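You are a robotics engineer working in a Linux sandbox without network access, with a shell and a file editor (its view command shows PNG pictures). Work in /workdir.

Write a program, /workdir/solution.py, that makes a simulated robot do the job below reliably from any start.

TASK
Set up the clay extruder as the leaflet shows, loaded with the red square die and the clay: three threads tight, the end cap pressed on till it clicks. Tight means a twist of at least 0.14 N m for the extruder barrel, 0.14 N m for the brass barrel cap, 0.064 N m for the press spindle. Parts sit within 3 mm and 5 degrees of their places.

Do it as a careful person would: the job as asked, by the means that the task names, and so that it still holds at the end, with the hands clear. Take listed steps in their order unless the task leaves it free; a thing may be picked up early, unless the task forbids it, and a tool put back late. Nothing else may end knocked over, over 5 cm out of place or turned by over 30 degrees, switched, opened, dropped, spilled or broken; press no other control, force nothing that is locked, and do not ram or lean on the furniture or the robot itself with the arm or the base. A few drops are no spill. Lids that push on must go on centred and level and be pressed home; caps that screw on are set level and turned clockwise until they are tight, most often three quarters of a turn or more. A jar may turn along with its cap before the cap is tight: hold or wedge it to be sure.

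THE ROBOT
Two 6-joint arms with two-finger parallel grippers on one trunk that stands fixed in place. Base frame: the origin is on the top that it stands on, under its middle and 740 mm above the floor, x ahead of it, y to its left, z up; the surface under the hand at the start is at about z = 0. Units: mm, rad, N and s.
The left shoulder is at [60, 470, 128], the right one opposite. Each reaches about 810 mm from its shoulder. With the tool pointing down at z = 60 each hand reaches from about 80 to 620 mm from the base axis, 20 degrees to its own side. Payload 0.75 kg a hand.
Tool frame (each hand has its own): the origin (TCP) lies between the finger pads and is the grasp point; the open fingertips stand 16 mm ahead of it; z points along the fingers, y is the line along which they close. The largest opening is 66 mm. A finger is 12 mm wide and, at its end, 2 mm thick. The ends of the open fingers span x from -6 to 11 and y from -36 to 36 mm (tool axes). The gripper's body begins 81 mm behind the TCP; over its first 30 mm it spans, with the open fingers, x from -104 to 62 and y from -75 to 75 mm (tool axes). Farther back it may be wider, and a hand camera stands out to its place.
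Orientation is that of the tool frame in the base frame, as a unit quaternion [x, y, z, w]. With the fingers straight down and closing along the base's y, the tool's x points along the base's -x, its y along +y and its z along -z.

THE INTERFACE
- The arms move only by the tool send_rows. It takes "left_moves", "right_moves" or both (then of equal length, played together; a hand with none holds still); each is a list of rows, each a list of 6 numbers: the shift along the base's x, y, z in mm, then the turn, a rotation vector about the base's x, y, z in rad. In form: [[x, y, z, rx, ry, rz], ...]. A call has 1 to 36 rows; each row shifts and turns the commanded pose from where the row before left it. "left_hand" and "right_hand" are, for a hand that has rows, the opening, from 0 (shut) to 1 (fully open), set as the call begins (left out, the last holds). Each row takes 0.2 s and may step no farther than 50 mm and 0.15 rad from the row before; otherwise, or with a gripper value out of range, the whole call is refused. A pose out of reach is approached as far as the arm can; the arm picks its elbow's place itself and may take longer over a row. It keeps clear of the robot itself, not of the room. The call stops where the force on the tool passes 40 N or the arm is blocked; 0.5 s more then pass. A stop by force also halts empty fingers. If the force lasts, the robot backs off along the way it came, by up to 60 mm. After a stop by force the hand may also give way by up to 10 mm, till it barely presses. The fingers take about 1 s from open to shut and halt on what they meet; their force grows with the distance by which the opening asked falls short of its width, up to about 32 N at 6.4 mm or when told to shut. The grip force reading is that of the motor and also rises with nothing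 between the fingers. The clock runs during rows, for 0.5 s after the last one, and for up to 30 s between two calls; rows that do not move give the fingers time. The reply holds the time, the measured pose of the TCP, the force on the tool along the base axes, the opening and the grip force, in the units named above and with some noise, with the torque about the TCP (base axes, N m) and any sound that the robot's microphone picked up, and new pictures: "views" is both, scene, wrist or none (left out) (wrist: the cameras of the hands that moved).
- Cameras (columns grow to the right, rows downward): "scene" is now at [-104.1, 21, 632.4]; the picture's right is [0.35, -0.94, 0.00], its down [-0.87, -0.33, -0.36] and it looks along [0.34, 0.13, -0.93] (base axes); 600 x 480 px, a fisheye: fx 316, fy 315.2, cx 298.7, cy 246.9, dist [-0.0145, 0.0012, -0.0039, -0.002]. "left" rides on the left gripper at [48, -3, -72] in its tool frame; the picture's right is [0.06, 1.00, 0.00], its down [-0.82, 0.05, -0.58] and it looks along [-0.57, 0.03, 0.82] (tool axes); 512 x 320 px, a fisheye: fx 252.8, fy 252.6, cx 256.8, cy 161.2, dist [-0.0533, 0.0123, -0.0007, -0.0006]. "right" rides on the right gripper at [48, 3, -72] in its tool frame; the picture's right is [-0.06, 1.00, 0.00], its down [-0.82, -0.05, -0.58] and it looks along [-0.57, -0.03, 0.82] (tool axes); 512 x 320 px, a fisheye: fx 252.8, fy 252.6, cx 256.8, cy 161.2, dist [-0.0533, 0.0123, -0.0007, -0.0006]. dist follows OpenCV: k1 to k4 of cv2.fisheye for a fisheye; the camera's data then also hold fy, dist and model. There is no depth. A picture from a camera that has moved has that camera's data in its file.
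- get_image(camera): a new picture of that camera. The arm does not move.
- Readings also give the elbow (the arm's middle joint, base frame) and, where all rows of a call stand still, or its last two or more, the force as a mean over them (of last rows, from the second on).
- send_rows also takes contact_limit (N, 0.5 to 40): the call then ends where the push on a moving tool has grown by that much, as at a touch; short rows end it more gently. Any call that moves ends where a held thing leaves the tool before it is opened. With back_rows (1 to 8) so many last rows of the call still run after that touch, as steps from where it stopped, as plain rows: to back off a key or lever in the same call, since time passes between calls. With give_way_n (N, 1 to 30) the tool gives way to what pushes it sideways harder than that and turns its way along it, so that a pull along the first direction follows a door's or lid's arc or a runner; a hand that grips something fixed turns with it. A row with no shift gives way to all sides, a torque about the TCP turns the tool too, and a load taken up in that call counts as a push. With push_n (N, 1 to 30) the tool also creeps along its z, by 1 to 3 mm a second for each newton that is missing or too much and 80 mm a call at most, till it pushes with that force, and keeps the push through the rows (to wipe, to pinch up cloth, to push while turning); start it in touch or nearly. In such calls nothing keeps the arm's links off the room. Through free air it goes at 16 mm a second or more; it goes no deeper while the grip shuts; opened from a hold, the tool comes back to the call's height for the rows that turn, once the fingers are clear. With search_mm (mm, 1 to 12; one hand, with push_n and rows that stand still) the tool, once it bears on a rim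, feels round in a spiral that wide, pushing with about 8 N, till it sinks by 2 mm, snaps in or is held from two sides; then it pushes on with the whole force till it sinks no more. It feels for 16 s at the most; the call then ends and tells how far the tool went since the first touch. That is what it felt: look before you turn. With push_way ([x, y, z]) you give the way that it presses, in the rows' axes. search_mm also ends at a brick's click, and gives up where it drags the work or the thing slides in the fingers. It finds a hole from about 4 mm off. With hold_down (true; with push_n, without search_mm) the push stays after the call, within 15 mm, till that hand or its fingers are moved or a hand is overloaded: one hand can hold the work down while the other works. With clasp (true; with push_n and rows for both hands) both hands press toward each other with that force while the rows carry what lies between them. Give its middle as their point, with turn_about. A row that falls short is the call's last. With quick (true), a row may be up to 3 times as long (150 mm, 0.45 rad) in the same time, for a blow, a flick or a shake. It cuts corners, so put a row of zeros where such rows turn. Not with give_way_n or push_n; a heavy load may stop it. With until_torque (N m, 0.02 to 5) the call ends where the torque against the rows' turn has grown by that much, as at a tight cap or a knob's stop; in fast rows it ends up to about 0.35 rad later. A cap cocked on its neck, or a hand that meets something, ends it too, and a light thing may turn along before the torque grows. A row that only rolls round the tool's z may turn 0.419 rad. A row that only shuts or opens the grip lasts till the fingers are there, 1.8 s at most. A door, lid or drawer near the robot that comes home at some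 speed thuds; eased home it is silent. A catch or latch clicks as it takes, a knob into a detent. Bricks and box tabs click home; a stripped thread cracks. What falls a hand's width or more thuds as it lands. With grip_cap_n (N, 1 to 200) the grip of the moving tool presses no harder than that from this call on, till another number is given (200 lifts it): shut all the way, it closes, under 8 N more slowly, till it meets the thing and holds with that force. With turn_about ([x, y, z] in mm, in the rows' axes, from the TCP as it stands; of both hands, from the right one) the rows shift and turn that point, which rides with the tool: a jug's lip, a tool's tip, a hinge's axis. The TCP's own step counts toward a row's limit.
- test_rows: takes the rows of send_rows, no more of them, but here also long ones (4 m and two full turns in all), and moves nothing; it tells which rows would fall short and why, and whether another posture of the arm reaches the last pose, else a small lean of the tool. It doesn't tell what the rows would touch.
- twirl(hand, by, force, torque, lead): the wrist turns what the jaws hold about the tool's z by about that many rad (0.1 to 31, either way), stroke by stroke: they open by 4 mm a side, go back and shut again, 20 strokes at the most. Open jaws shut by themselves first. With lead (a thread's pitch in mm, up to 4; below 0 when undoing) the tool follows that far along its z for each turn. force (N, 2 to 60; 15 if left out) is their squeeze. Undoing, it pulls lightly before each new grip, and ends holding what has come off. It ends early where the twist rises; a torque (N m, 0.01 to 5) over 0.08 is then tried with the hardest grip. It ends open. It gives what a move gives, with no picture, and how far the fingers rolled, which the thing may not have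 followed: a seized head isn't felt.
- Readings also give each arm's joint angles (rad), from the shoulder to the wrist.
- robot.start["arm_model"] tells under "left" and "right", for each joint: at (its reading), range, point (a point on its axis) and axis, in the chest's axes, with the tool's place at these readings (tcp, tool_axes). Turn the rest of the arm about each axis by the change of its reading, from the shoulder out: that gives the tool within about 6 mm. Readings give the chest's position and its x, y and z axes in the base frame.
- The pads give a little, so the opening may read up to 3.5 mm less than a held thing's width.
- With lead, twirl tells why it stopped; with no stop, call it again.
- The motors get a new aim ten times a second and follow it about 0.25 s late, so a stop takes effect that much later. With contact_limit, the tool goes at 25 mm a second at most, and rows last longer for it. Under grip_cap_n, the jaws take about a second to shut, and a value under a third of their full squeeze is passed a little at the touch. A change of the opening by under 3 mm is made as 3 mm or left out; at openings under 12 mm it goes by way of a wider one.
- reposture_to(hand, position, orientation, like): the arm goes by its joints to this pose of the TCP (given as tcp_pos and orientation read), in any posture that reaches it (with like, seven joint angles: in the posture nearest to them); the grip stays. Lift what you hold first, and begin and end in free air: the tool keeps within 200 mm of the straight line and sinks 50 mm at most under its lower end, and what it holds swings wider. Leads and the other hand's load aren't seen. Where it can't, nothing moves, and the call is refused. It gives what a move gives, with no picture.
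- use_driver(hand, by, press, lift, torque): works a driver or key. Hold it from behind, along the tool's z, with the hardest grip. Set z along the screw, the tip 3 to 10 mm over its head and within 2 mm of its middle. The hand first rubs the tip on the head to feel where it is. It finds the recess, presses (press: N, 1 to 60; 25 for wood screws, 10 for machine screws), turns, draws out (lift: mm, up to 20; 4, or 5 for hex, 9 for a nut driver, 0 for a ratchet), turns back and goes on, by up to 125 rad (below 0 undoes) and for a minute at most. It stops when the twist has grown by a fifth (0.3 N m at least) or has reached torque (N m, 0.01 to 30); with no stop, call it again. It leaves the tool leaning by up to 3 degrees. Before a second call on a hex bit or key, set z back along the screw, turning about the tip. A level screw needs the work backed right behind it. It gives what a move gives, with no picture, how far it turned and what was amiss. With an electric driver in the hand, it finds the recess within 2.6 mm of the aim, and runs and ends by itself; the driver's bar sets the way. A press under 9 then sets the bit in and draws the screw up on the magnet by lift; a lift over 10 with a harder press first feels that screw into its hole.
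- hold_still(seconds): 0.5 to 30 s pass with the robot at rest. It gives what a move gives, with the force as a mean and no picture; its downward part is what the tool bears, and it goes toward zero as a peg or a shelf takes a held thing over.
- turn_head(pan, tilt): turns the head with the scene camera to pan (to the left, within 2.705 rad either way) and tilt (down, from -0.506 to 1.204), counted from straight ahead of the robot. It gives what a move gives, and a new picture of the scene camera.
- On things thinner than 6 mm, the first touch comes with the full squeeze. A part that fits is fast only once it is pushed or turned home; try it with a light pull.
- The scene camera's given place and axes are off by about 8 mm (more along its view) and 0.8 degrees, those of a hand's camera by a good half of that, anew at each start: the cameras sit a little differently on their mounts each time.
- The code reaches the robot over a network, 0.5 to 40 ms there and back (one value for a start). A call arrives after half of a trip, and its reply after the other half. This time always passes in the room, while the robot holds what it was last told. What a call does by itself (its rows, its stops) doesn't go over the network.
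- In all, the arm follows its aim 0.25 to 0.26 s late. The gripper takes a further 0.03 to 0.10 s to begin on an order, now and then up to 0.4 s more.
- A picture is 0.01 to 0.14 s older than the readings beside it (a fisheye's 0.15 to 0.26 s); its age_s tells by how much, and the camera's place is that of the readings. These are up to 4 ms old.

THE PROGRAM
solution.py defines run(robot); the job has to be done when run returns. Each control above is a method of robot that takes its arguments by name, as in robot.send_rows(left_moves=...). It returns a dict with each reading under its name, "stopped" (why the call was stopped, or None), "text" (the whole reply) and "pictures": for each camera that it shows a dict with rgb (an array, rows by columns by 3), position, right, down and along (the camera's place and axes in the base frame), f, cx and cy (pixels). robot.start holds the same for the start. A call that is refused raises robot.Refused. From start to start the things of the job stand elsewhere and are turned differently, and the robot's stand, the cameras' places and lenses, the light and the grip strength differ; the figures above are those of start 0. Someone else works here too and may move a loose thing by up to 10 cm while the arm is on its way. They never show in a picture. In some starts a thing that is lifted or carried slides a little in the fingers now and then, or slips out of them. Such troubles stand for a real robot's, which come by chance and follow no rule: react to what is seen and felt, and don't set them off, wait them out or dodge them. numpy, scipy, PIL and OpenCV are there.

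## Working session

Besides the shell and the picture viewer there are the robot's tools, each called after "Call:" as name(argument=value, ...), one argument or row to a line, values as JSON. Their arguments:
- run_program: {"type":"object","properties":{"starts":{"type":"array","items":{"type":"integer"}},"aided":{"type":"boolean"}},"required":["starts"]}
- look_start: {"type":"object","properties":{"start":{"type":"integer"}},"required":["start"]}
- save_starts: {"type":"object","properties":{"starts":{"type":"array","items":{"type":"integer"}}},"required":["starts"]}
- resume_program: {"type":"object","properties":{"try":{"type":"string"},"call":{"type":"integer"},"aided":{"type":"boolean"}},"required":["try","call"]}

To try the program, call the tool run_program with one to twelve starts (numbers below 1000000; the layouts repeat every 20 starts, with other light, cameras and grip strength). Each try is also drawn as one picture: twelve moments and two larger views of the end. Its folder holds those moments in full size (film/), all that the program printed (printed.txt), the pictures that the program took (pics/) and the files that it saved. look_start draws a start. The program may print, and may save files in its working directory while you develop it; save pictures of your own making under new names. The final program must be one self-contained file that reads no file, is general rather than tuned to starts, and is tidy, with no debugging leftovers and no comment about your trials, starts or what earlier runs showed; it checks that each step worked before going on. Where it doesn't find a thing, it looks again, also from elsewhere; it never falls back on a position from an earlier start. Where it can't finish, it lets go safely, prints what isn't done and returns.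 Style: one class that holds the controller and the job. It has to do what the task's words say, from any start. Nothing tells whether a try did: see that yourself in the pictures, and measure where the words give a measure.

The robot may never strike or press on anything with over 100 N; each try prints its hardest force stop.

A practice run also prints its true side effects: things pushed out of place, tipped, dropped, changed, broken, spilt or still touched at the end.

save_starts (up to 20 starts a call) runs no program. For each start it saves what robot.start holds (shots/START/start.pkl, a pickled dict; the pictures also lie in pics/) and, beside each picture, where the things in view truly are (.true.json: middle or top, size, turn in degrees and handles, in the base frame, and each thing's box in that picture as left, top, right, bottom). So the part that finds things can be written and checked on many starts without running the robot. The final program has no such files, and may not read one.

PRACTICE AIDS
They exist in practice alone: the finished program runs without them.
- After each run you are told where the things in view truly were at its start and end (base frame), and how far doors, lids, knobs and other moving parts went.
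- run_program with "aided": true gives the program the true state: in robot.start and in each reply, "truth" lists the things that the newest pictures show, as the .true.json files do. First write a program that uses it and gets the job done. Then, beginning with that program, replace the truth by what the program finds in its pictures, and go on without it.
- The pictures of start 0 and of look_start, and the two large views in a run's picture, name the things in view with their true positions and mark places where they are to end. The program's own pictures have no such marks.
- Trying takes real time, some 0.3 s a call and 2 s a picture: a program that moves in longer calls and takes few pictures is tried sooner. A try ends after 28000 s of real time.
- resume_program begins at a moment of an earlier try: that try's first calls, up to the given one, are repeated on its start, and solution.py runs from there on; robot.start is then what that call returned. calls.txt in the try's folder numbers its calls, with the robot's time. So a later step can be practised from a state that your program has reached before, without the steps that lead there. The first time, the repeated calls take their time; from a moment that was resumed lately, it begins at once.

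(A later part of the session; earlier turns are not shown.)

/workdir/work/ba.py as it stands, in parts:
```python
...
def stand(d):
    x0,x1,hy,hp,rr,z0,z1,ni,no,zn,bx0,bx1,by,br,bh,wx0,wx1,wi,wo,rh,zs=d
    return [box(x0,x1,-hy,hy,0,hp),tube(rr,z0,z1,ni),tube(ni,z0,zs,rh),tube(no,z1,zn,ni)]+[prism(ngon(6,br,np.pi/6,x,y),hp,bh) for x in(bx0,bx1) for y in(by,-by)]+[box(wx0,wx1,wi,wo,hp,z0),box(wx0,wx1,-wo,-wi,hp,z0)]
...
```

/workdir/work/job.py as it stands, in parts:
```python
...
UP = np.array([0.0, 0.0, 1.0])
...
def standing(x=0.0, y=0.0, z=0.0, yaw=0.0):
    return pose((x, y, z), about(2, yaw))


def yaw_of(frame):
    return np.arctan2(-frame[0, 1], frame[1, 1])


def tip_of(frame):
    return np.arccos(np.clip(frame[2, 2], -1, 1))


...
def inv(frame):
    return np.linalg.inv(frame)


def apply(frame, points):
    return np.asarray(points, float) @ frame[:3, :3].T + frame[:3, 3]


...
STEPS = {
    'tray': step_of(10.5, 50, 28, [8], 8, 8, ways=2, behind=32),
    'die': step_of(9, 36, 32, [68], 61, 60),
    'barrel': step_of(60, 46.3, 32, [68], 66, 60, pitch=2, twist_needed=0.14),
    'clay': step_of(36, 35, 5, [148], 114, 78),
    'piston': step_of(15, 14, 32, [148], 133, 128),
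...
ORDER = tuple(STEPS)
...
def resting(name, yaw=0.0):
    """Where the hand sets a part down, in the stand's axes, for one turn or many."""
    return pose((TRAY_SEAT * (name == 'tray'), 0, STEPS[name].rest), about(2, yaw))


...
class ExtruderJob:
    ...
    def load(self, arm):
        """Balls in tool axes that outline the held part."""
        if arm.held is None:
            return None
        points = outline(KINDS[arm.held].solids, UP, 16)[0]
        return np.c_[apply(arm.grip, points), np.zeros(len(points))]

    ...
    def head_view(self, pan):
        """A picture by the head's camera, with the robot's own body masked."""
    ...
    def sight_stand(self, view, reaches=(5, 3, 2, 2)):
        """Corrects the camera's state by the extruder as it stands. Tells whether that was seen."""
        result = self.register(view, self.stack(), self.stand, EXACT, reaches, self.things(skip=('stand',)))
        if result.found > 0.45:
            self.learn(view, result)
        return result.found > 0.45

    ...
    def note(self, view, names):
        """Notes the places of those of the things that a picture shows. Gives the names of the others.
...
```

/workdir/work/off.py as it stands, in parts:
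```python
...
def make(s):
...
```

```bash
cd /workdir/work && cat src/40_arm.py src/50_motion.py; cat off.py
```

```text
# ---------------------------------------------------------------- the arms

UPPER_ARM, FOREARM, HAND = 306.0, 300.0, 200.0
LINK_TO_TOOL = about(1, TURN / 4)
DOWN = about(1, np.pi)
JOINT_RANGE = np.array([[-2.9, 0.2, -2.7, -1.3, 0.35, -2.9], [2.9, 2.2, -0.36, 1.3, 2.1, 2.9]])
FULL_OPENING = 66.0
PINCH = np.array([2.5, 0.0, 10.0])
STIFFNESS = np.array([43, 265, 227, 10.4, 37, 10.4])
STILL = [0.0] * 6
WRIST_HOP = np.array([0, 0, 0, 0.007, 0.007, 0])
LOCAL_ERROR = np.array([0.7, 0.7, 0.7, 0.005, 0.005, 0.005])

# Straight edges of a finger in tool axes, y from its inner face: start, end and number of points.
FINGER_EDGES = [((7.77, 0.40, 17.21), (0.89, 0.12, 16.38), 6), ((-1.40, 0.29, 13.87), (-25.03, 6.99, -53.56), 30),
                ((9.56, 1.18, 15.81), (16.96, 18.34, -22.02), 24), ((8.59, 4.27, -28.0), (11.18, 5.85, -42.09), 10),
                ((12.45, 6.10, -44.36), (20.41, 7.02, -52.84), 8)]
FINGER_OUTLINE = np.array([(9.25, 0.46, 17.39), (-0.59, 0.06, 16.2), (-27.74, 7.76, -61.31), (-27.74, 60, -61.31),
                           (33, 60, -45), (30, 20, -45), (19.53, 24.3, -35.16)])

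# Balls (x, y, z, radius) that fill a finger and the rest of the hand.
FINGER_BALLS = np.array([(0.5, 1.3, 15.5, 1.3), (4.5, 1.3, 15.5, 1.3), (8.3, 1.3, 15.8, 1.3), (0, 3, 8, 3),
                         (8, 3, 8, 3), (-2, 5.5, -3, 5), (8, 5.5, -3, 5), (-5, 10, -18, 8), (8, 10, -18, 8),
                         (-9, 15, -37, 11), (9, 15, -37, 11), (-14, 20, -60, 15), (12, 20, -60, 15)])
HAND_BALLS = np.array([(x, y, -103, 24) for x in (-12, 12) for y in (-55, -28, 0, 28, 55)]
                      + [(52, 0, -80, 18), (-50, 0, -115, 32), (-80, 0, -120, 34), (0, 0, -150, 45), (0, 0, -200, 45)])
ROUND_HAND = [tube(105, -20, 400)]


def forward(shoulder, joints):
    """The tool's pose and the elbow's place for one posture or many."""
    turn = about(2, joints[..., 0]) @ about(1, -joints[..., 1])
    elbow = shoulder + UPPER_ARM * turn[..., 0]
    turn = turn @ about(1, -joints[..., 2])
    wrist = elbow + FOREARM * turn[..., 0]
    turn = turn @ about(0, joints[..., 3]) @ about(1, joints[..., 4]) @ about(0, joints[..., 5])
    return pose(wrist + HAND * turn[..., 0], turn @ LINK_TO_TOOL), elbow


def inverse(shoulder, tools):
    """The postures for tool poses; out of reach, the arm is given as stretched."""
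    wrist = tools[..., :3, 3] - HAND * tools[..., :3, 2] - shoulder
    bend = np.arccos(np.clip(((wrist ** 2).sum(-1) - UPPER_ARM ** 2 - FOREARM ** 2) / (2 * UPPER_ARM * FOREARM), -1, 1))
    swing = np.arctan2(wrist[..., 1], wrist[..., 0])
    rise = (np.arctan2(wrist[..., 2], norm(wrist[..., :2], axis=-1))
            + np.arctan2(FOREARM * np.sin(bend), UPPER_ARM + FOREARM * np.cos(bend)))
    rest = about(1, rise - bend) @ about(2, -swing) @ tools[..., :3, :3] @ LINK_TO_TOOL.T
    return np.stack([swing, rise, -bend, np.arctan2(rest[..., 1, 0], -rest[..., 2, 0]),
                     np.arccos(np.clip(rest[..., 0, 0], -1, 1)), np.arctan2(rest[..., 0, 1], rest[..., 0, 2])], -1)


def within_range(joints, margin=0.0):
    return ((joints > JOINT_RANGE[0] + margin) & (joints < JOINT_RANGE[1] - margin)).all(-1)


def awkwardness(joints):
    """What a posture costs: a stretched elbow and a twisted wrist are avoided."""
    cost = (4 * np.maximum(joints[..., 2] + 0.75, 0) + 0.5 * joints[..., 3] ** 2 + 0.12 * joints[..., 5] ** 2
            + np.maximum(abs(joints[..., 5]) - 2.3, 0))
    return np.where(within_range(joints, 0.04), cost, np.inf)


def lead(joints, way):
    """By how much the command has to lead each joint, for its sag and for its friction in the way that it moves."""
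    upper, fore = np.cos(joints[1]), np.cos(joints[1] + joints[2])
    sag = np.array([0, 13.5 * upper + 6.5 * fore, 9.5 * fore, 0, 0, 0])
    return (sag + way * np.array([1.8, 9.5 * upper + 7 * fore, 5.0, 2.4, 1.6, 2.0])) / 1000


def pointing(azimuth, tilt):
    """The tool's turn with the camera behind it as seen along the azimuth and the fingers tilted ahead."""
    return about(2, azimuth) @ about(1, -np.asarray(tilt)) @ DOWN


def grasp_of(step, azimuth, tilt, ahead=0.0):
    """The tool's pose in a part's axes, for one azimuth or many, so far ahead of where the part is held to fit it."""
    height = step.tips + max(7.4 * np.cos(tilt) + 6.8 * np.sin(tilt), 6.2 * np.cos(tilt) - 3.1 * np.sin(tilt))
    return pose(turn=about(2, azimuth)) @ pose((ahead - step.behind, 0, height), pointing(0, tilt)) @ pose(-PINCH)


def backed(tools, height):
    """Tool poses drawn back from a grasp: as straight up as the plane of the fingers allows."""
    way = UP - tools[..., :3, 1] * tools[..., 2:3, 1]
    return pose(height * way / norm(way, axis=-1, keepdims=True)) @ tools


def tilt_cost(tilt):
    """What a tilt of the tool costs; tilted back, its camera sees heights badly."""
    return np.maximum(2.5 * tilt, -5 * tilt)


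def both_fingers(points, opening):
    one = np.array(points, float)
    one[:, 1] += opening / 2
    other = one.copy()
    other[:, 1] *= -1
    return np.vstack([one, other])


def finger_edges(opening):
    points = np.vstack([np.linspace(*edge) for edge in FINGER_EDGES])
    ways = np.vstack([np.tile(np.subtract(end, start), (count, 1)) for start, end, count in FINGER_EDGES])
    return both_fingers(points, opening), both_fingers(ways / norm(ways, axis=1)[:, None], 0)


def finger_mask(view, mount, opening):
    image = np.zeros_like(view.mask)
    rim = np.vstack(np.linspace(FINGER_OUTLINE, np.roll(FINGER_OUTLINE, -1, 0), 8, axis=1))
    for finger in np.split(both_fingers(rim, opening), 2):
        cv2.fillPoly(image, [project(view, apply(inv(mount), finger)).round().astype(np.int32)], 1)
    return grown(image, 3)


def nominal_mount(side):
    """The hand camera's pose in tool axes as drawn; side is 1 on the left and -1 on the right."""
    along = np.array([-0.573, 0.035 * side, 0.819])
    right = np.array([0.06 * side, 0.998, 0.0])
    right -= along * (right @ along)
    turn = np.c_[right, np.cross(along, right), along]
    return pose((48, -3 * side, -71), turn / norm(turn, axis=0))


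# ---------------------------------------------------------------- the controller and the job

class ExtruderJob:
    """Controller and job. A step that goes wrong raises RuntimeError and is tried afresh."""

    def __init__(self, robot):
        self.robot = robot
        self.reply = robot.start
        self.setbacks = (RuntimeError, ValueError, LookupError, robot.Refused)
        self.arms = [self.new_arm('left', 1), self.new_arm('right', -1)]
        self.head = Record(state=np.zeros(6), cov=np.diag([5, 5, 9, 0.01, 0.01, 0.01]) ** 2)
        self.stand = None
        self.leaflet = None
        self.places = {}
        self.first_places = {}
        self.overviews = []
        self.fitted = {}
        self.wound = {}
        self.fastened = set()
        self.moved = set()
        self.upset = set()
        self.refuted = []
        self.spindle_in_block = True
        self.dropped = set()
        self.informed = False

    def new_arm(self, name, side):
        """An arm's state holds its joints' offsets, its shoulder's shift and a small local error of the tool."""
        shoulder = np.add(self.reply['chest position'], self.reply['arm_model'][name]['point'][1])
        doubt = np.r_[0.025, 0.02, 0.02, 0.05, 0.05, 0.05, 12, 12, 1, LOCAL_ERROR]
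        arm = Record(name=name, side=side, shoulder=shoulder, mount=nominal_mount(side), calibrated=False,
                     state=np.zeros(15), cov=np.diag(doubt ** 2), way=np.zeros(6), bias=np.zeros(6),
                     home=pose((300, 400 * side, 240), pointing(-0.3 * side, 0)),
                     anchored=False, held=None, grip=None, width=None, lean=None, shunned=[])
        arm.seen_from = self.posture(arm)
        arm.command = self.aim(arm, arm.seen_from)
        return arm

    # -------- where the arm is

    def other(self, arm):
        return self.arms[arm is self.arms[0]]

    def posture(self, arm):
        turn = Rotation.from_quat(self.reply[arm.name + '_orientation']).as_matrix()
        return inverse(arm.shoulder, pose(self.reply[arm.name + '_tcp_pos'], turn))

    def opening(self, arm):
        return self.reply[arm.name + '_opening']

    def tool(self, arm, joints=None, state=None):
        """The tool's true pose for postures as they are read."""
        joints = self.posture(arm) if joints is None else joints
        state = arm.state if state is None else state
        return forward(arm.shoulder + state[6:9], joints + state[:6])[0] @ twist(state[9:])

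    def postures(self, arm, tools):
        """The postures, as they are read, for true poses of the tool."""
        return inverse(arm.shoulder + arm.state[6:9], tools @ inv(twist(arm.state[9:]))) - arm.state[:6]

    def balls(self, arm, joints, opening, load=None, girth=38):
        """Middles (postures by balls by 3) and radii of balls that fill the arm and the balls of its load."""
        joints = np.atleast_2d(joints)
        tools, elbows = forward(arm.shoulder + arm.state[6:9], joints + arm.state[:6])
        hand = np.vstack([both_fingers(FINGER_BALLS, opening), HAND_BALLS] + ([] if load is None else [load]))
        wrists = tools[:, :3, 3] - HAND * tools[:, :3, 2]
        links = np.hstack([np.linspace(arm.shoulder, elbows, 8, axis=1)[:, 2:], np.linspace(elbows, wrists, 8, axis=1)])
        middles = hand[:, :3] @ tools[:, :3, :3].swapaxes(1, 2) + tools[:, None, :3, 3]
        return np.hstack([middles, links]), np.r_[hand[:, 3], np.full(links.shape[1], girth)]

    # -------- what is in the way

    def stack(self):
        """The solids of the stand and of the parts on its axis."""
        return STAND + [solid for name, seat in self.fitted.items() if name != 'tray'
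                        for solid in lifted(KINDS[name].solids, seat[2, 3], yaw_of(seat))]

    def mounted(self, name):
        """Tells whether a part that is not yet fitted already sits on the extruder."""
        if name not in self.places or name not in ORDER or not upright(self.places[name]):
            return False
        x, y, z = (inv(self.stand) @ self.places[name])[:3, 3]
        return entering(name)[0, 3] - 12 < x < 12 and abs(y) < 12 and z > STEPS[name].seat - 4

    def things(self, skip=()):
        """Solids and pose of the extruder and of all that stands on the table."""
        found = [(KINDS[name].solids, where) for name, where in self.places.items() if name not in skip]
        if 'tray' in self.fitted:
            found.append((TRAY, self.stand @ self.fitted['tray']))
        if self.stand is not None and 'stand' not in skip:
            found.append((self.stack(), self.stand))
        return found

    def body(self):
        """The arms' feet and the head's post."""
        feet = [([tube(104, 0, 66)], standing(*arm.shoulder[:2])) for arm in self.arms]
        return feet + [([tube(40, 0, 88)], pose()), ([tube(20, 0, 560)], pose((6, 0, 90), about(1, -0.36)))]

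    def supports(self, skip):
        """All that a fallen part may lie on or against, but for the table."""
        sheet = [] if self.leaflet is None else [([LEAFLET_SHEET], self.leaflet @ LEAFLET_FACE)]
        return self.things(skip) + self.body() + sheet

    def obstacles(self, arm, skip=()):
        """The things, the robot's body, the leaflet, the other arm as it is parked and the walls."""
        other = self.other(arm)
        found = self.supports(skip) + [
            (ROUND_HAND, pose(other.home[:3, 3])), ([tube(100, 0, 120)], standing(*other.shoulder[:2]))]
        if self.stand is not None:
            found += [([box(0, 96, -210, 210, 0, 150)], self.leaflet), (BEYOND_WORK_AREA, self.stand)]
        return found

    def clearance(self, arm, joints, opening, obstacles, load=None, girth=38):
        """For each posture the least gap between the arm and the obstacles or the table.

        The fingertips may come much closer to the table than the rest.
        """
        middles, radii = self.balls(arm, joints, opening, load, girth)
        heights = (middles[..., 2] - radii) * np.where(radii > 9, 1, 4)
        return np.minimum(room(obstacles, middles) - radii, heights).min(1)

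    def load(self, arm):
        """Balls in tool axes that outline the held part."""
        if arm.held is None:
            return None
        points = outline(KINDS[arm.held].solids, UP, 16)[0]
        return np.c_[apply(arm.grip, points), np.zeros(len(points))]

    # -------- moving

    @staticmethod
    def aim(arm, joints, extra=0.0):
        """The command at which the arm comes to rest in a posture."""
        return forward(arm.shoulder, joints + lead(joints, arm.way) + arm.bias + extra)[0]

    def send(self, arm, rows, **options):
        """Sends rows and keeps track of the commanded pose. Gives the reason of a stop."""
        rows = [[float(value) for value in row] for row in rows]
        self.reply = self.robot.send_rows(**{arm.name + '_moves': rows}, **options)
        if arm.held == 'end cap' and any(sound in str(self.reply.get('heard')) for sound in ('snap', 'click')):
            self.fastened.add(arm.held)
        for step in map(twist, rows):
            arm.command = pose(step[:3, 3] + arm.command[:3, 3], step[:3, :3] @ arm.command[:3, :3])
        stopped = self.reply['stopped'] or next((key for key in self.reply if 'out of reach' in key), None)
        if stopped:
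            arm.way, arm.bias, arm.anchored = np.zeros(6), np.zeros(6), False
            arm.command = self.aim(arm, self.posture(arm))
            if arm.held is not None and 'left the tool' in stopped:
                raise RuntimeError(f'the {arm.held} has slipped out of the fingers')
        return stopped

    def follow(self, arm, path, ease=1, push=0.0, **options):
        """Moves through the postures. The command leads each joint by its sag and its friction.

        With push the soft joints are wound up on the way, till the tool presses down with that force.
        """
        last, before, rows = self.posture(arm), arm.command, []
        rates = self.tool(arm)[:3, :3] @ slopes(lambda some: self.tool(arm, some), last)[:3]
        wound = -push * rates[2] / 1000 / STIFFNESS
        for joints in path:
            moving = abs(joints - last) > 0.0007
            arm.way, last = np.where(moving, np.sign(joints - last), arm.way), np.where(moving, joints, last)
            after = self.aim(arm, last, wound)
            step = row_between(before, after)
            count = ease + int(max(norm(step[:3]) / 48, norm(step[3:]) / 0.145))
            rows += [step / count] * count
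            before = after
        rows.append(STILL)
        for first in range(0, len(rows), 36):
            stopped = self.send(arm, rows[first:first + 36], **options)
            if stopped:
                return stopped
        return None

    def falls_short(self, arm, path):
        """Asks the robot whether its own body or its reach would keep the arm off a path."""
        commands = [arm.command] + [self.aim(arm, joints) for joints in path]
        rows = [row_between(before, after).tolist() for before, after in zip(commands, commands[1:])]
        return any('fall short' in key for key in self.robot.test_rows(**{arm.name + '_moves': rows}))

    def lag(self, arm):
        """How far each joint trails its command beyond what sag and friction explain."""
        joints = self.posture(arm)
        return inverse(arm.shoulder, arm.command) - joints - lead(joints, arm.way) - arm.bias

    def glide(self, arm, path, ease=1):
        """Follows a path that is meant to be free, and learns what is left of the joints' lag."""
        stopped = self.follow(arm, path, ease)
        if stopped:
            raise RuntimeError(f'the {arm.name} arm was stopped: {stopped}')
        if arm.anchored:
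            arm.bias = arm.bias + self.lag(arm)
            arm.bias /= max(1, abs(arm.bias).max() / 0.06)
        else:
            arm.command = self.aim(arm, self.posture(arm))

    def relax(self, arm):
        """Takes the push off the hand where it is."""
        arm.way = np.zeros(6)
        self.follow(arm, [self.posture(arm)], ease=2)

    def line(self, arm, goal, pace):
        """The postures of a straight way to the goal in steps of so many mm."""
        start = self.tool(arm)
        way = untwist(inv(start) @ goal)
        count = 1 + int(max(norm(way[:3]) / pace, norm(way[3:]) / 0.1))
        path = self.postures(arm, np.array([start @ twist(way * (i + 1) / count) for i in range(count)]))
        if not within_range(path, -0.1).all():
            raise RuntimeError(f'the {arm.name} arm cannot reach along its way')
        return path

    def rise(self, arm, height, pace=8):
        """Lifts the hand straight up, as far of the height as it reaches."""
        tools = pose(np.outer(np.linspace(0, height, 1 + int(np.ceil(height / pace)))[1:], UP)) @ self.tool(arm)
        path = self.postures(arm, tools)
        self.glide(arm, path[np.cumprod(within_range(path, -0.03)) > 0])

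    def settle(self, arm, goal, point=PINCH, tolerance=0.8):
        """Brings a point of the tool over its place at the goal.

        The last millimetres are left to the wrist, which hops there, since its joints stick at small steps.
        """
        for _ in range(7):
            joints = self.posture(arm)
            now = self.tool(arm, joints) @ pose(point)
            miss, lean = apply(goal, point) - now[:3, 3], untwist(goal @ inv(now))[3:]
            if norm(miss[:2]) > 3 or abs(miss[2]) > 2.5 or norm(lean) > 0.025:
                step = self.postures(arm, goal) - joints
                self.glide(arm, [joints + step * (abs(step) > 0.002)], ease=3)
            elif norm(miss[:2]) > tolerance:
                rates = now[:2, :3] @ slopes(lambda some: self.tool(arm, some) @ pose(point), joints)[:3, 3:5]
                trimmed = joints + np.r_[0, 0, 0, np.linalg.solve(rates, miss[:2]), 0]
                self.glide(arm, [trimmed + WRIST_HOP, trimmed + WRIST_HOP, trimmed])
            else:
                break

    def leg(self, arm, start, end, pace):
        """Postures from start to end, by the joints, about so many mm apart."""
        rough = self.tool(arm, np.linspace(start, end, 6))
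        length = norm(np.diff(rough[:, :3, 3], axis=0), axis=1).sum()
        turn = abs(end - start)[[0, 3, 5]].sum()
        return np.linspace(start, end, 2 + int(max(length, 200 * turn) / pace))[1:]

    def travel(self, arm, goal):
        """Goes to a posture by the shortest way that keeps the hand well clear of everything, and the links clear."""
        start, load, opening = self.posture(arm), self.load(arm), self.opening(arm)
        obstacles = self.obstacles(arm) + [(TABLE, pose()), (ROUND_HAND, pose(self.tool(self.other(arm))[:3, 3]))]
        ends = self.tool(arm, np.array([start, goal]))
        end_gaps = self.clearance(arm, [start, goal], opening, obstacles, load, 22)

        def shortfall(first, last):
            path = self.leg(arm, first, last, 20)
            apart = norm(self.tool(arm, path)[:, None, :3, 3] - ends[:, :3, 3], axis=2)
            wanted = np.minimum(30, (end_gaps - 3 + 0.25 * apart).min(1))
            return max(0, (wanted - self.clearance(arm, path, opening, obstacles, load, 22)).max())

        def detours(joints, tool):
            inward = np.r_[arm.shoulder[:2] - tool[:2, 3], 0]
            moves = lattice((0, 35, 80, 130, 190, 250), (0, 70, 140, 220, -90))[1:] @ [UP, inward / norm(inward)]
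            vias = self.postures(arm, pose(moves) @ tool)
            return [(joints, 0)] + [(via, shortfall(joints, via)) for via in vias[within_range(vias)]]

        def length(way):
            return norm(np.diff(self.tool(arm, np.array(way))[:, :3, 3], axis=0), axis=1).sum()

        best, least = [start, goal], shortfall(start, goal)
        if least > 0:
            outward, homeward = detours(start, ends[0]), detours(goal, ends[1])
            options = [([start, first, last, goal], max(a, b)) for first, a in outward for last, b in homeward]
            for way, short in sorted(options, key=lambda option: length(option[0])):
                if short < least:
                    short = max(short, shortfall(way[1], way[2]))
                    if short < least:
                        best, least = way, short
        if least > 15:
            raise RuntimeError(f'the {arm.name} arm has no free way')
        arm.bias = np.zeros(6)
        self.glide(arm, np.vstack([self.leg(arm, a, b, 28) for a, b in zip(best, best[1:])]))

    def park(self, arm):
        goal = self.postures(arm, arm.home)
        if abs(goal - self.posture(arm)).max() > 0.15:
            self.travel(arm, goal)
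        if not arm.anchored:
            arm.command, arm.anchored = forward(arm.shoulder, goal)[0], True
            self.reply = self.robot.reposture_to(
                hand=arm.name, position=arm.command[:3, 3].tolist(), like=list(self.reply[arm.name + '_joint angles']),
                orientation=Rotation.from_matrix(arm.command[:3, :3]).as_quat().tolist())

    def set_fingers(self, arm, opening, **options):
        options[arm.name + '_hand'] = float(np.clip(opening / FULL_OPENING, 0, 1))
        self.send(arm, [STILL], **options)

import sys,pickle,json,time
from job import *
np.set_printoptions(precision=1,suppress=True,linewidth=220)
TN={'tray':'catch tray','block':'spindle block','cap':'brass barrel cap','wheel':'hand wheel','barrel':'extruder barrel','clay':'terracotta clay roll','die':'square die','spindle':'press spindle'}
TR=json.load(open('/workdir/work/truth.json'))
def make(s):
    st=pickle.load(open(f'/workdir/shots/{s}/start.pkl','rb'))
    j=ExtruderJob(Record(start=st,Refused=KeyError)); T=TR[str(s)]
    c=T['round die']['centre']; j.stand=standing(c[0]+100,c[1]-200)
    for n in KINDS:
        t=T.get(TN.get(n,n))
        if t: j.places[n]=standing(t['centre'][0],t['centre'][1],6*(n=='spindle'),np.radians(t['yaw']+90*(n=='tray')))
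    t=T.get('leaflet')
    if t: j.leaflet=standing(t['centre'][0],t['centre'][1],0,np.radians(t['yaw']+90))
    for a in j.arms:
        j.reply=dict(j.reply); P=pose((300,400*a.side,240),pointing(-.3*a.side,0))
        j.reply[a.name+'_tcp_pos']=P[:3,3]; j.reply[a.name+'_orientation']=Rotation.from_matrix(P[:3,:3]).as_quat()
    return j
def at(folder,label):
    j=at0(folder,label); j.dropped=j.dropped if isinstance(j.dropped,set) else set(j.upset); return j
def at0(folder,label):
    j=make(int(folder.split('start')[1])%20); j.__dict__.update(pickle.load(open(f'/workdir/runs/{folder}/ck_{label}.pkl','rb'))[1]); return j
```

```bash
cd /workdir/runs/045_start306 && ls pics/*.png | awk -F/ '{print $2}' | sed -n '1,200p' | tr '\n' ' ' | cut -c1-3000; python3 - <<'E'
import cv2,glob,numpy as np
fs=sorted(glob.glob('pics/*_right.png')+glob.glob('pics/*_left.png'))
fs=[f for f in fs if 385<=int(f[5:8])<=450]
print(fs)
ims=[cv2.putText(cv2.imread(f),f[5:],(5,20),0,.6,(0,0,255),2) for f in fs[:9]]
while len(ims)%3: ims.append(ims[0]*0)
cv2.imwrite('/workdir/work/a.png',np.vstack([np.hstack(ims[i:i+3]) for i in range(0,len(ims),3)]))
E
```

```text
000_left.png 000_right.png 000_scene.png 010_scene.png 011_scene.png 014_left.png 016_left.png 018_left.png 021_left.png 024_left.png 027_left.png 029_left.png 032_right.png 034_right.png 036_right.png 040_right.png 043_right.png 046_right.png 048_right.png 054_left.png 059_left.png 066_scene.png 067_scene.png 070_left.png 075_left.png 079_left.png 092_left.png 096_left.png 098_left.png 101_left.png 120_left.png 125_left.png 129_left.png 136_left.png 139_left.png 141_left.png 143_left.png 149_left.png 155_left.png 160_left.png 164_left.png 172_left.png 174_left.png 176_left.png 177_left.png 186_left.png 259_left.png 264_left.png 268_left.png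 275_left.png 277_left.png 279_left.png 280_left.png 292_left.png 298_right.png 302_right.png 310_right.png 312_right.png 314_right.png 316_right.png 330_right.png 336_left.png 340_left.png 349_left.png 351_left.png 353_left.png 354_left.png 359_left.png 429_left.png 434_right.png 438_right.png 452_scene.png 453_scene.png 457_right.png 463_scene.png 464_scene.png 465_scene.png 466_scene.png 467_scene.png 468_scene.png 470_right.png 472_right.png 479_scene.png 480_scene.png 481_scene.png 482_scene.png 483_scene.png 484_scene.png 486_right.png 490_right.png 494_right.png 501_scene.png 502_scene.png 503_scene.png 504_scene.png 506_left.png 508_left.png 513_right.png 515_right.png 522_scene.png 523_scene.png 524_scene.png 525_scene.png 526_scene.png 527_scene.png 529_right.png 535_scene.png 536_scene.png 537_scene.png 538_scene.png 539_scene.png 540_scene.png 542_right.png 548_scene.png 549_scene.png 550_scene.png 551_scene.png 553_right.png 557_right.png 563_scene.png 564_scene.png 565_scene.png 566_scene.png 568_right.png 570_right.png 573_left.png 579_right.png 585_scene.png 586_scene.png 587_scene.png 588_scene.png 590_right.png 592_right.png 595_left.png 601_right.png 607_scene.png 608_scene.png 609_scene.png 610_scene.png 611_scene.png 612_scene.png 614_right.png 620_scene.png 621_scene.png 622_scene.png 623_scene.png 624_scene.png 625_scene.png 627_right.png 633_scene.png 634_scene.png 635_scene.png 636_scene.png 637_scene.png 638_scene.png 640_right.png 646_scene.png 647_scene.png 648_scene.png 649_scene.png 650_scene.png 651_scene.png 653_right.png 659_scene.png 660_scene.png 661_scene.png 662_scene.png 663_scene.png 664_scene.png 
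['pics/429_left.png', 'pics/434_right.png', 'pics/438_right.png']
```

View /workdir/work/a.png

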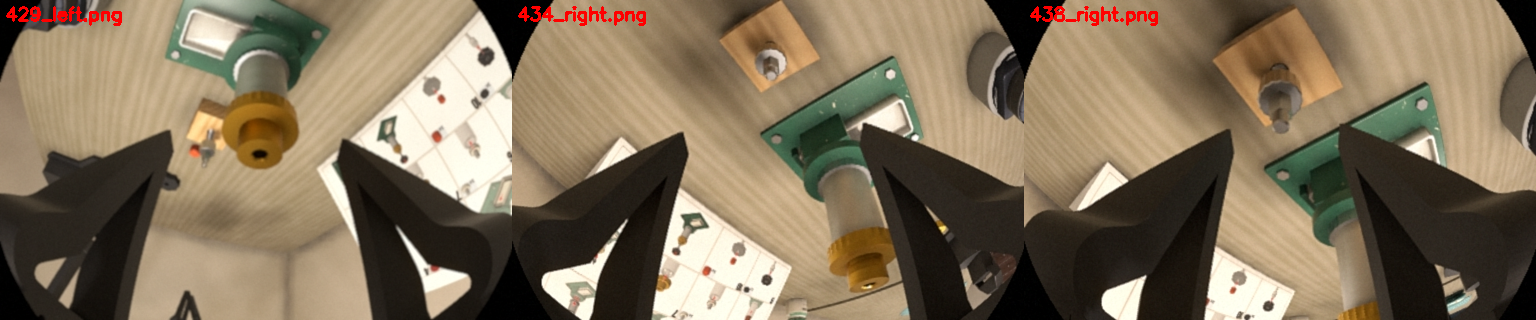

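```bash
cd /workdir/runs/045_start306 && python3 - <<'E'
import cv2,glob,numpy as np
a=cv2.imread('pics/457_right.png'); a=cv2.resize(a,None,fx=2,fy=2,interpolation=cv2.INTER_CUBIC)
b=cv2.imread('pics/464_scene.png')[100:420,250:550]; b=cv2.resize(b,None,fx=2,fy=2,interpolation=cv2.INTER_CUBIC)
cv2.imwrite('/workdir/work/a.png',np.hstack([a,b]))
E
grep -n "" /workdir/work/dev.py | sed -n 1,3p; cat pics/457_right.json | head -40
```

```text
1:import sys,os,pickle,time,traceback,json
2:sys.path.insert(0,'/workdir/work')
3:import numpy as np, cv2
{"position": [205.2, -213.1, 244.7], "right": [-0.8391, 0.5419, 0.0474], "down": [0.4284, 0.6044, 0.6718], "along": [0.3354, 0.584, -0.7393], "f": 252.8, "cx": 256.8, "cy": 161.2, "fy": 252.6, "dist": [-0.0533, 0.0123, -0.0007, -0.0006], "model": "fisheye", "age_s": 0.229}
```

View /workdir/work/a.png

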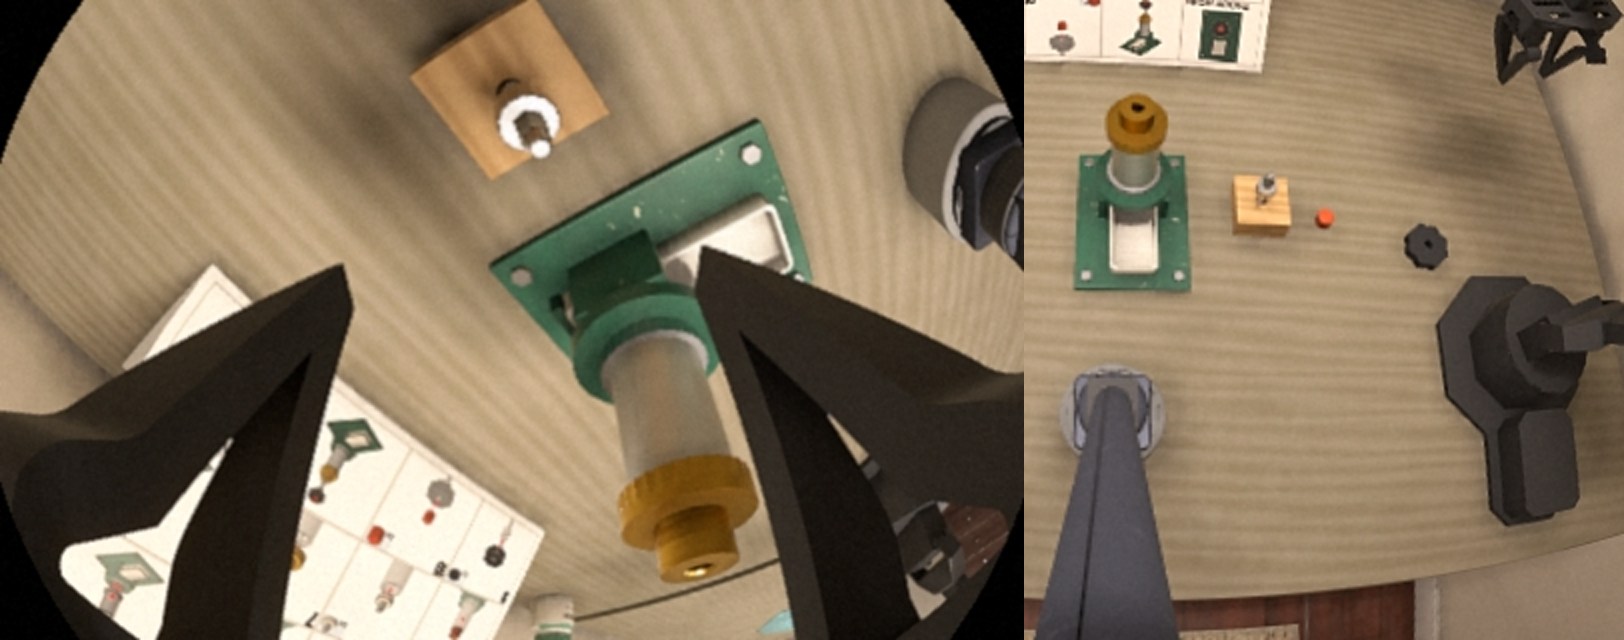

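```bash
cd /workdir/work && cat src/00_geometry.py | sed -n 1,103p; cat sb sm sd
```

```text
"""Sets up the clay extruder as its leaflet shows.

The head camera finds the stand and the parts. Each hand then calibrates itself on the stand, picks a
part under its own camera, measures how the part lies in the fingers and fits it with a gentle push.
Units are mm, rad, N and s; a pose is a 4 x 4 matrix.
"""
from functools import partial
from itertools import chain
from types import SimpleNamespace as Record

import cv2
import numpy as np
from numpy.linalg import norm
from scipy.spatial.transform import Rotation

TURN = 2 * np.pi
UP = np.array([0.0, 0.0, 1.0])


# ---------------------------------------------------------------- poses

def pose(place=(0, 0, 0), turn=np.eye(3)):
    place, turn = np.asarray(place, float), np.asarray(turn, float)
    result = np.zeros(np.broadcast_shapes(place.shape[:-1], turn.shape[:-2]) + (4, 4))
    result[..., :3, :3], result[..., :3, 3], result[..., 3, 3] = turn, place, 1
    return result


def about(axis, angle):
    """The rotation (or many of them) about axis 0, 1 or 2."""
    angle = np.asarray(angle, float)
    i, j = (axis + 1) % 3, (axis + 2) % 3
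    result = np.zeros(angle.shape + (3, 3))
    result[..., axis, axis] = 1
    result[..., i, i] = result[..., j, j] = np.cos(angle)
    result[..., j, i], result[..., i, j] = np.sin(angle), -np.sin(angle)
    return result


def standing(x=0.0, y=0.0, z=0.0, yaw=0.0):
    return pose((x, y, z), about(2, yaw))


def yaw_of(frame):
    return np.arctan2(-frame[0, 1], frame[1, 1])


def tip_of(frame):
    return np.arccos(np.clip(frame[2, 2], -1, 1))


def upright(frame):
    return tip_of(frame) < 1


def grounded(frame):
    return standing(*frame[:2, 3], 0, yaw_of(frame))


def raised(frames, height):
    return pose(height * UP) @ frames


def inv(frame):
    return np.linalg.inv(frame)


def apply(frame, points):
    return np.asarray(points, float) @ frame[:3, :3].T + frame[:3, 3]


def twist(step):
    """The pose of a shift and a rotation vector."""
    return pose(step[:3], cv2.Rodrigues(np.array(step[3:6], float))[0])


def untwist(frame):
    return np.r_[frame[:3, 3], Rotation.from_matrix(frame[:3, :3]).as_rotvec()]


def alike(one, other):
    """Tells whether two poses put a thing's axis in about the same place."""
    return norm((one - other)[:2, 3]) < 10 and one[:3, 2] @ other[:3, 2] > 0.9


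def row_between(before, after):
    """The shift and the turn, both along the base's axes, from one pose to another."""
    return untwist(pose(after[:3, 3] - before[:3, 3], after[:3, :3] @ before[:3, :3].T))


def wrap(angle, period=TURN):
    return (angle + period / 2) % period - period / 2


def lattice(*axes):
    return np.stack(np.meshgrid(*axes), -1).reshape(-1, len(axes))


def span(reach, step):
    count = int(reach / step)
    return np.arange(-count, count + 1) * float(step)


#!/bin/bash
# sb run : setbacks per start
for d in /workdir/runs/$1_start*; do echo == ${d##*start}; grep -E "SETBACK|Trace" $d/log.txt | sed -E 's/; the commanded pose[^<]*/ /; s/advance advance/adv/; s/take take/take/; s/ +/ /g; s/SETBACK //; s/the (left|right) arm was stopped: stopped in row [0-9]+ //' | cut -c1-140 | awk '{k=$0; sub(/^\[[0-9]+\] /,"",k); if(k!=p) print; else n++; p=k} END{if(n) print "(+"n" repeats)"}' | head -${N:-6}; done
#!/bin/bash
# sm run start... : short summary of logs
r=$1; shift
for s in "$@"; do echo == $s; grep -E "${P:-SETBACK|INSPECT|TOOK|SLID|LOWER|TIGHT|STOP|SOUND|Trace|NOTE}" /workdir/runs/${r}_start$s/log.txt | sed -E 's/ F\[[^]]*\] T\[[^]]*\]//; s/ stand \[.*//; s/; the commanded pose.*//; s/advance advance/adv/; s/ +/ /g' | cut -c1-${W:-170}; done
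#!/bin/bash
# sd run start... : compact drop-test log
r=$1; shift
for s in "$@"; do echo == $s; grep -E "SETBACK|DROP|UPSET|EXAM|RESULT|Trace|Error" /workdir/runs/${r}_start$s/log.txt | sed -E 's/array//g; s/; the commanded pose[^<]*/ /; s/([0-9])\.[0-9]*/\1/g; s/, \[[-0-9, ]+\]\)/)/; s/[][(),]/ /g; s/ +/ /g; s/ <.*//; s/SETBACK //; s/the (left|right) arm was stopped: stopped in row [0-9]+ //' | awk '$2=="DROP"{cur=$3} /on purpose/{next} $2=="UPSET"&&$3!=cur{next} {k=$0; sub(/^ *[0-9]+ /,"",k); if(!(k in seen)) print; seen[k]=1}' | cut -c1-100; done
```

```bash
cd /workdir/work && export OMP_NUM_THREADS=1 OPENBLAS_NUM_THREADS=1 && cat > t_306.py <<'E'
from off import *
import job
D='/workdir/runs/045_start306/pics/'
def pic(n):
    p=json.load(open(D+n+'.json')); p['rgb']=cv2.imread(D+n+'.png')[:,:,::-1].copy(); return p
j=make(6)
class R:
    cur=None
    def turn_head(s,**k): return j.reply
    def get_image(s,**k): return {'pictures':{'scene':pic(s.cur)}}
j.robot=R(); j.first_places=dict(j.places)
j.robot.cur='011_scene'; v0=j.head_view(0); print(j.sight_stand(v0,(9,7,5,3,2,2))); j.overviews=[v0]
for n in ORDER[:6]:
    j.fitted[n]=standing(*resting(n)[:2,3],STEPS[n].seat); del j.places[n]
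j.spindle_in_block=False; del j.places['spindle']; j.upset.add('spindle'); j.dropped.add('spindle')
j.places['block']=standing(232,-154,0,0)
for n in ('464_scene','480_scene','502_scene'):
    j.robot.cur=n; v=j.head_view(0); j.overviews[1:]=[v]; print(j.sight_stand(v,(3,2,2)))
    j.note(v,['block'])
    for k in range(5):
        j.places.pop('spindle',None); b=v.mask.copy(); r=j.note(v,['spindle']); v.mask=b
        w=j.places.get('spindle')
        if w is None: print('none'); break
        print(n,apply(inv(j.stand)@w,44*UP),round(np.degrees(tip_of(w))),round(np.degrees(yaw_of(w)))); j.refuted.append(('spindle',w))
    j.refuted=[]
print(j.stand[:3,3],j.places['block'][:3,3])
E
python3 t_306.py
```

```text
True
True
none
True
none
True
none
[250. -20.   0.] [ 236.3 -162.1    0. ]
```

```bash
cd /workdir/work && export OMP_NUM_THREADS=1 OPENBLAS_NUM_THREADS=1 && python3 - <<'E'
import re
s=open('t_306.py').read()
s=s.replace("for n in ('464_scene','480_scene','502_scene'):\n    j.robot.cur=n; v=j.head_view(0); j.overviews[1:]=[v];","j.robot.cur='464_scene'; j.overviews[1:]=[j.head_view(0)]; j.sight_stand(j.overviews[1],(3,2,2)); j.note(j.overviews[1],['block','spindle'])\nfor n in ('466_scene','468_scene','482_scene','484_scene'):\n    j.robot.cur=n; v=j.head_view(0);")
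open('t_306.py','w').write(s)
E
python3 t_306.py; python3 - <<'E'
import cv2,numpy as np
D='/workdir/runs/045_start306/pics/'
cv2.imwrite('/workdir/work/a.png',np.hstack([cv2.imread(D+n+'_scene.png') for n in ('011','464','468')]))
E
```

```text
True
True
none
True
468_scene [ 253.4 -561.3   44. ] 0 0
none
True
none
True
none
[250. -20.   0.] [ 238.  -163.6    0. ]
```

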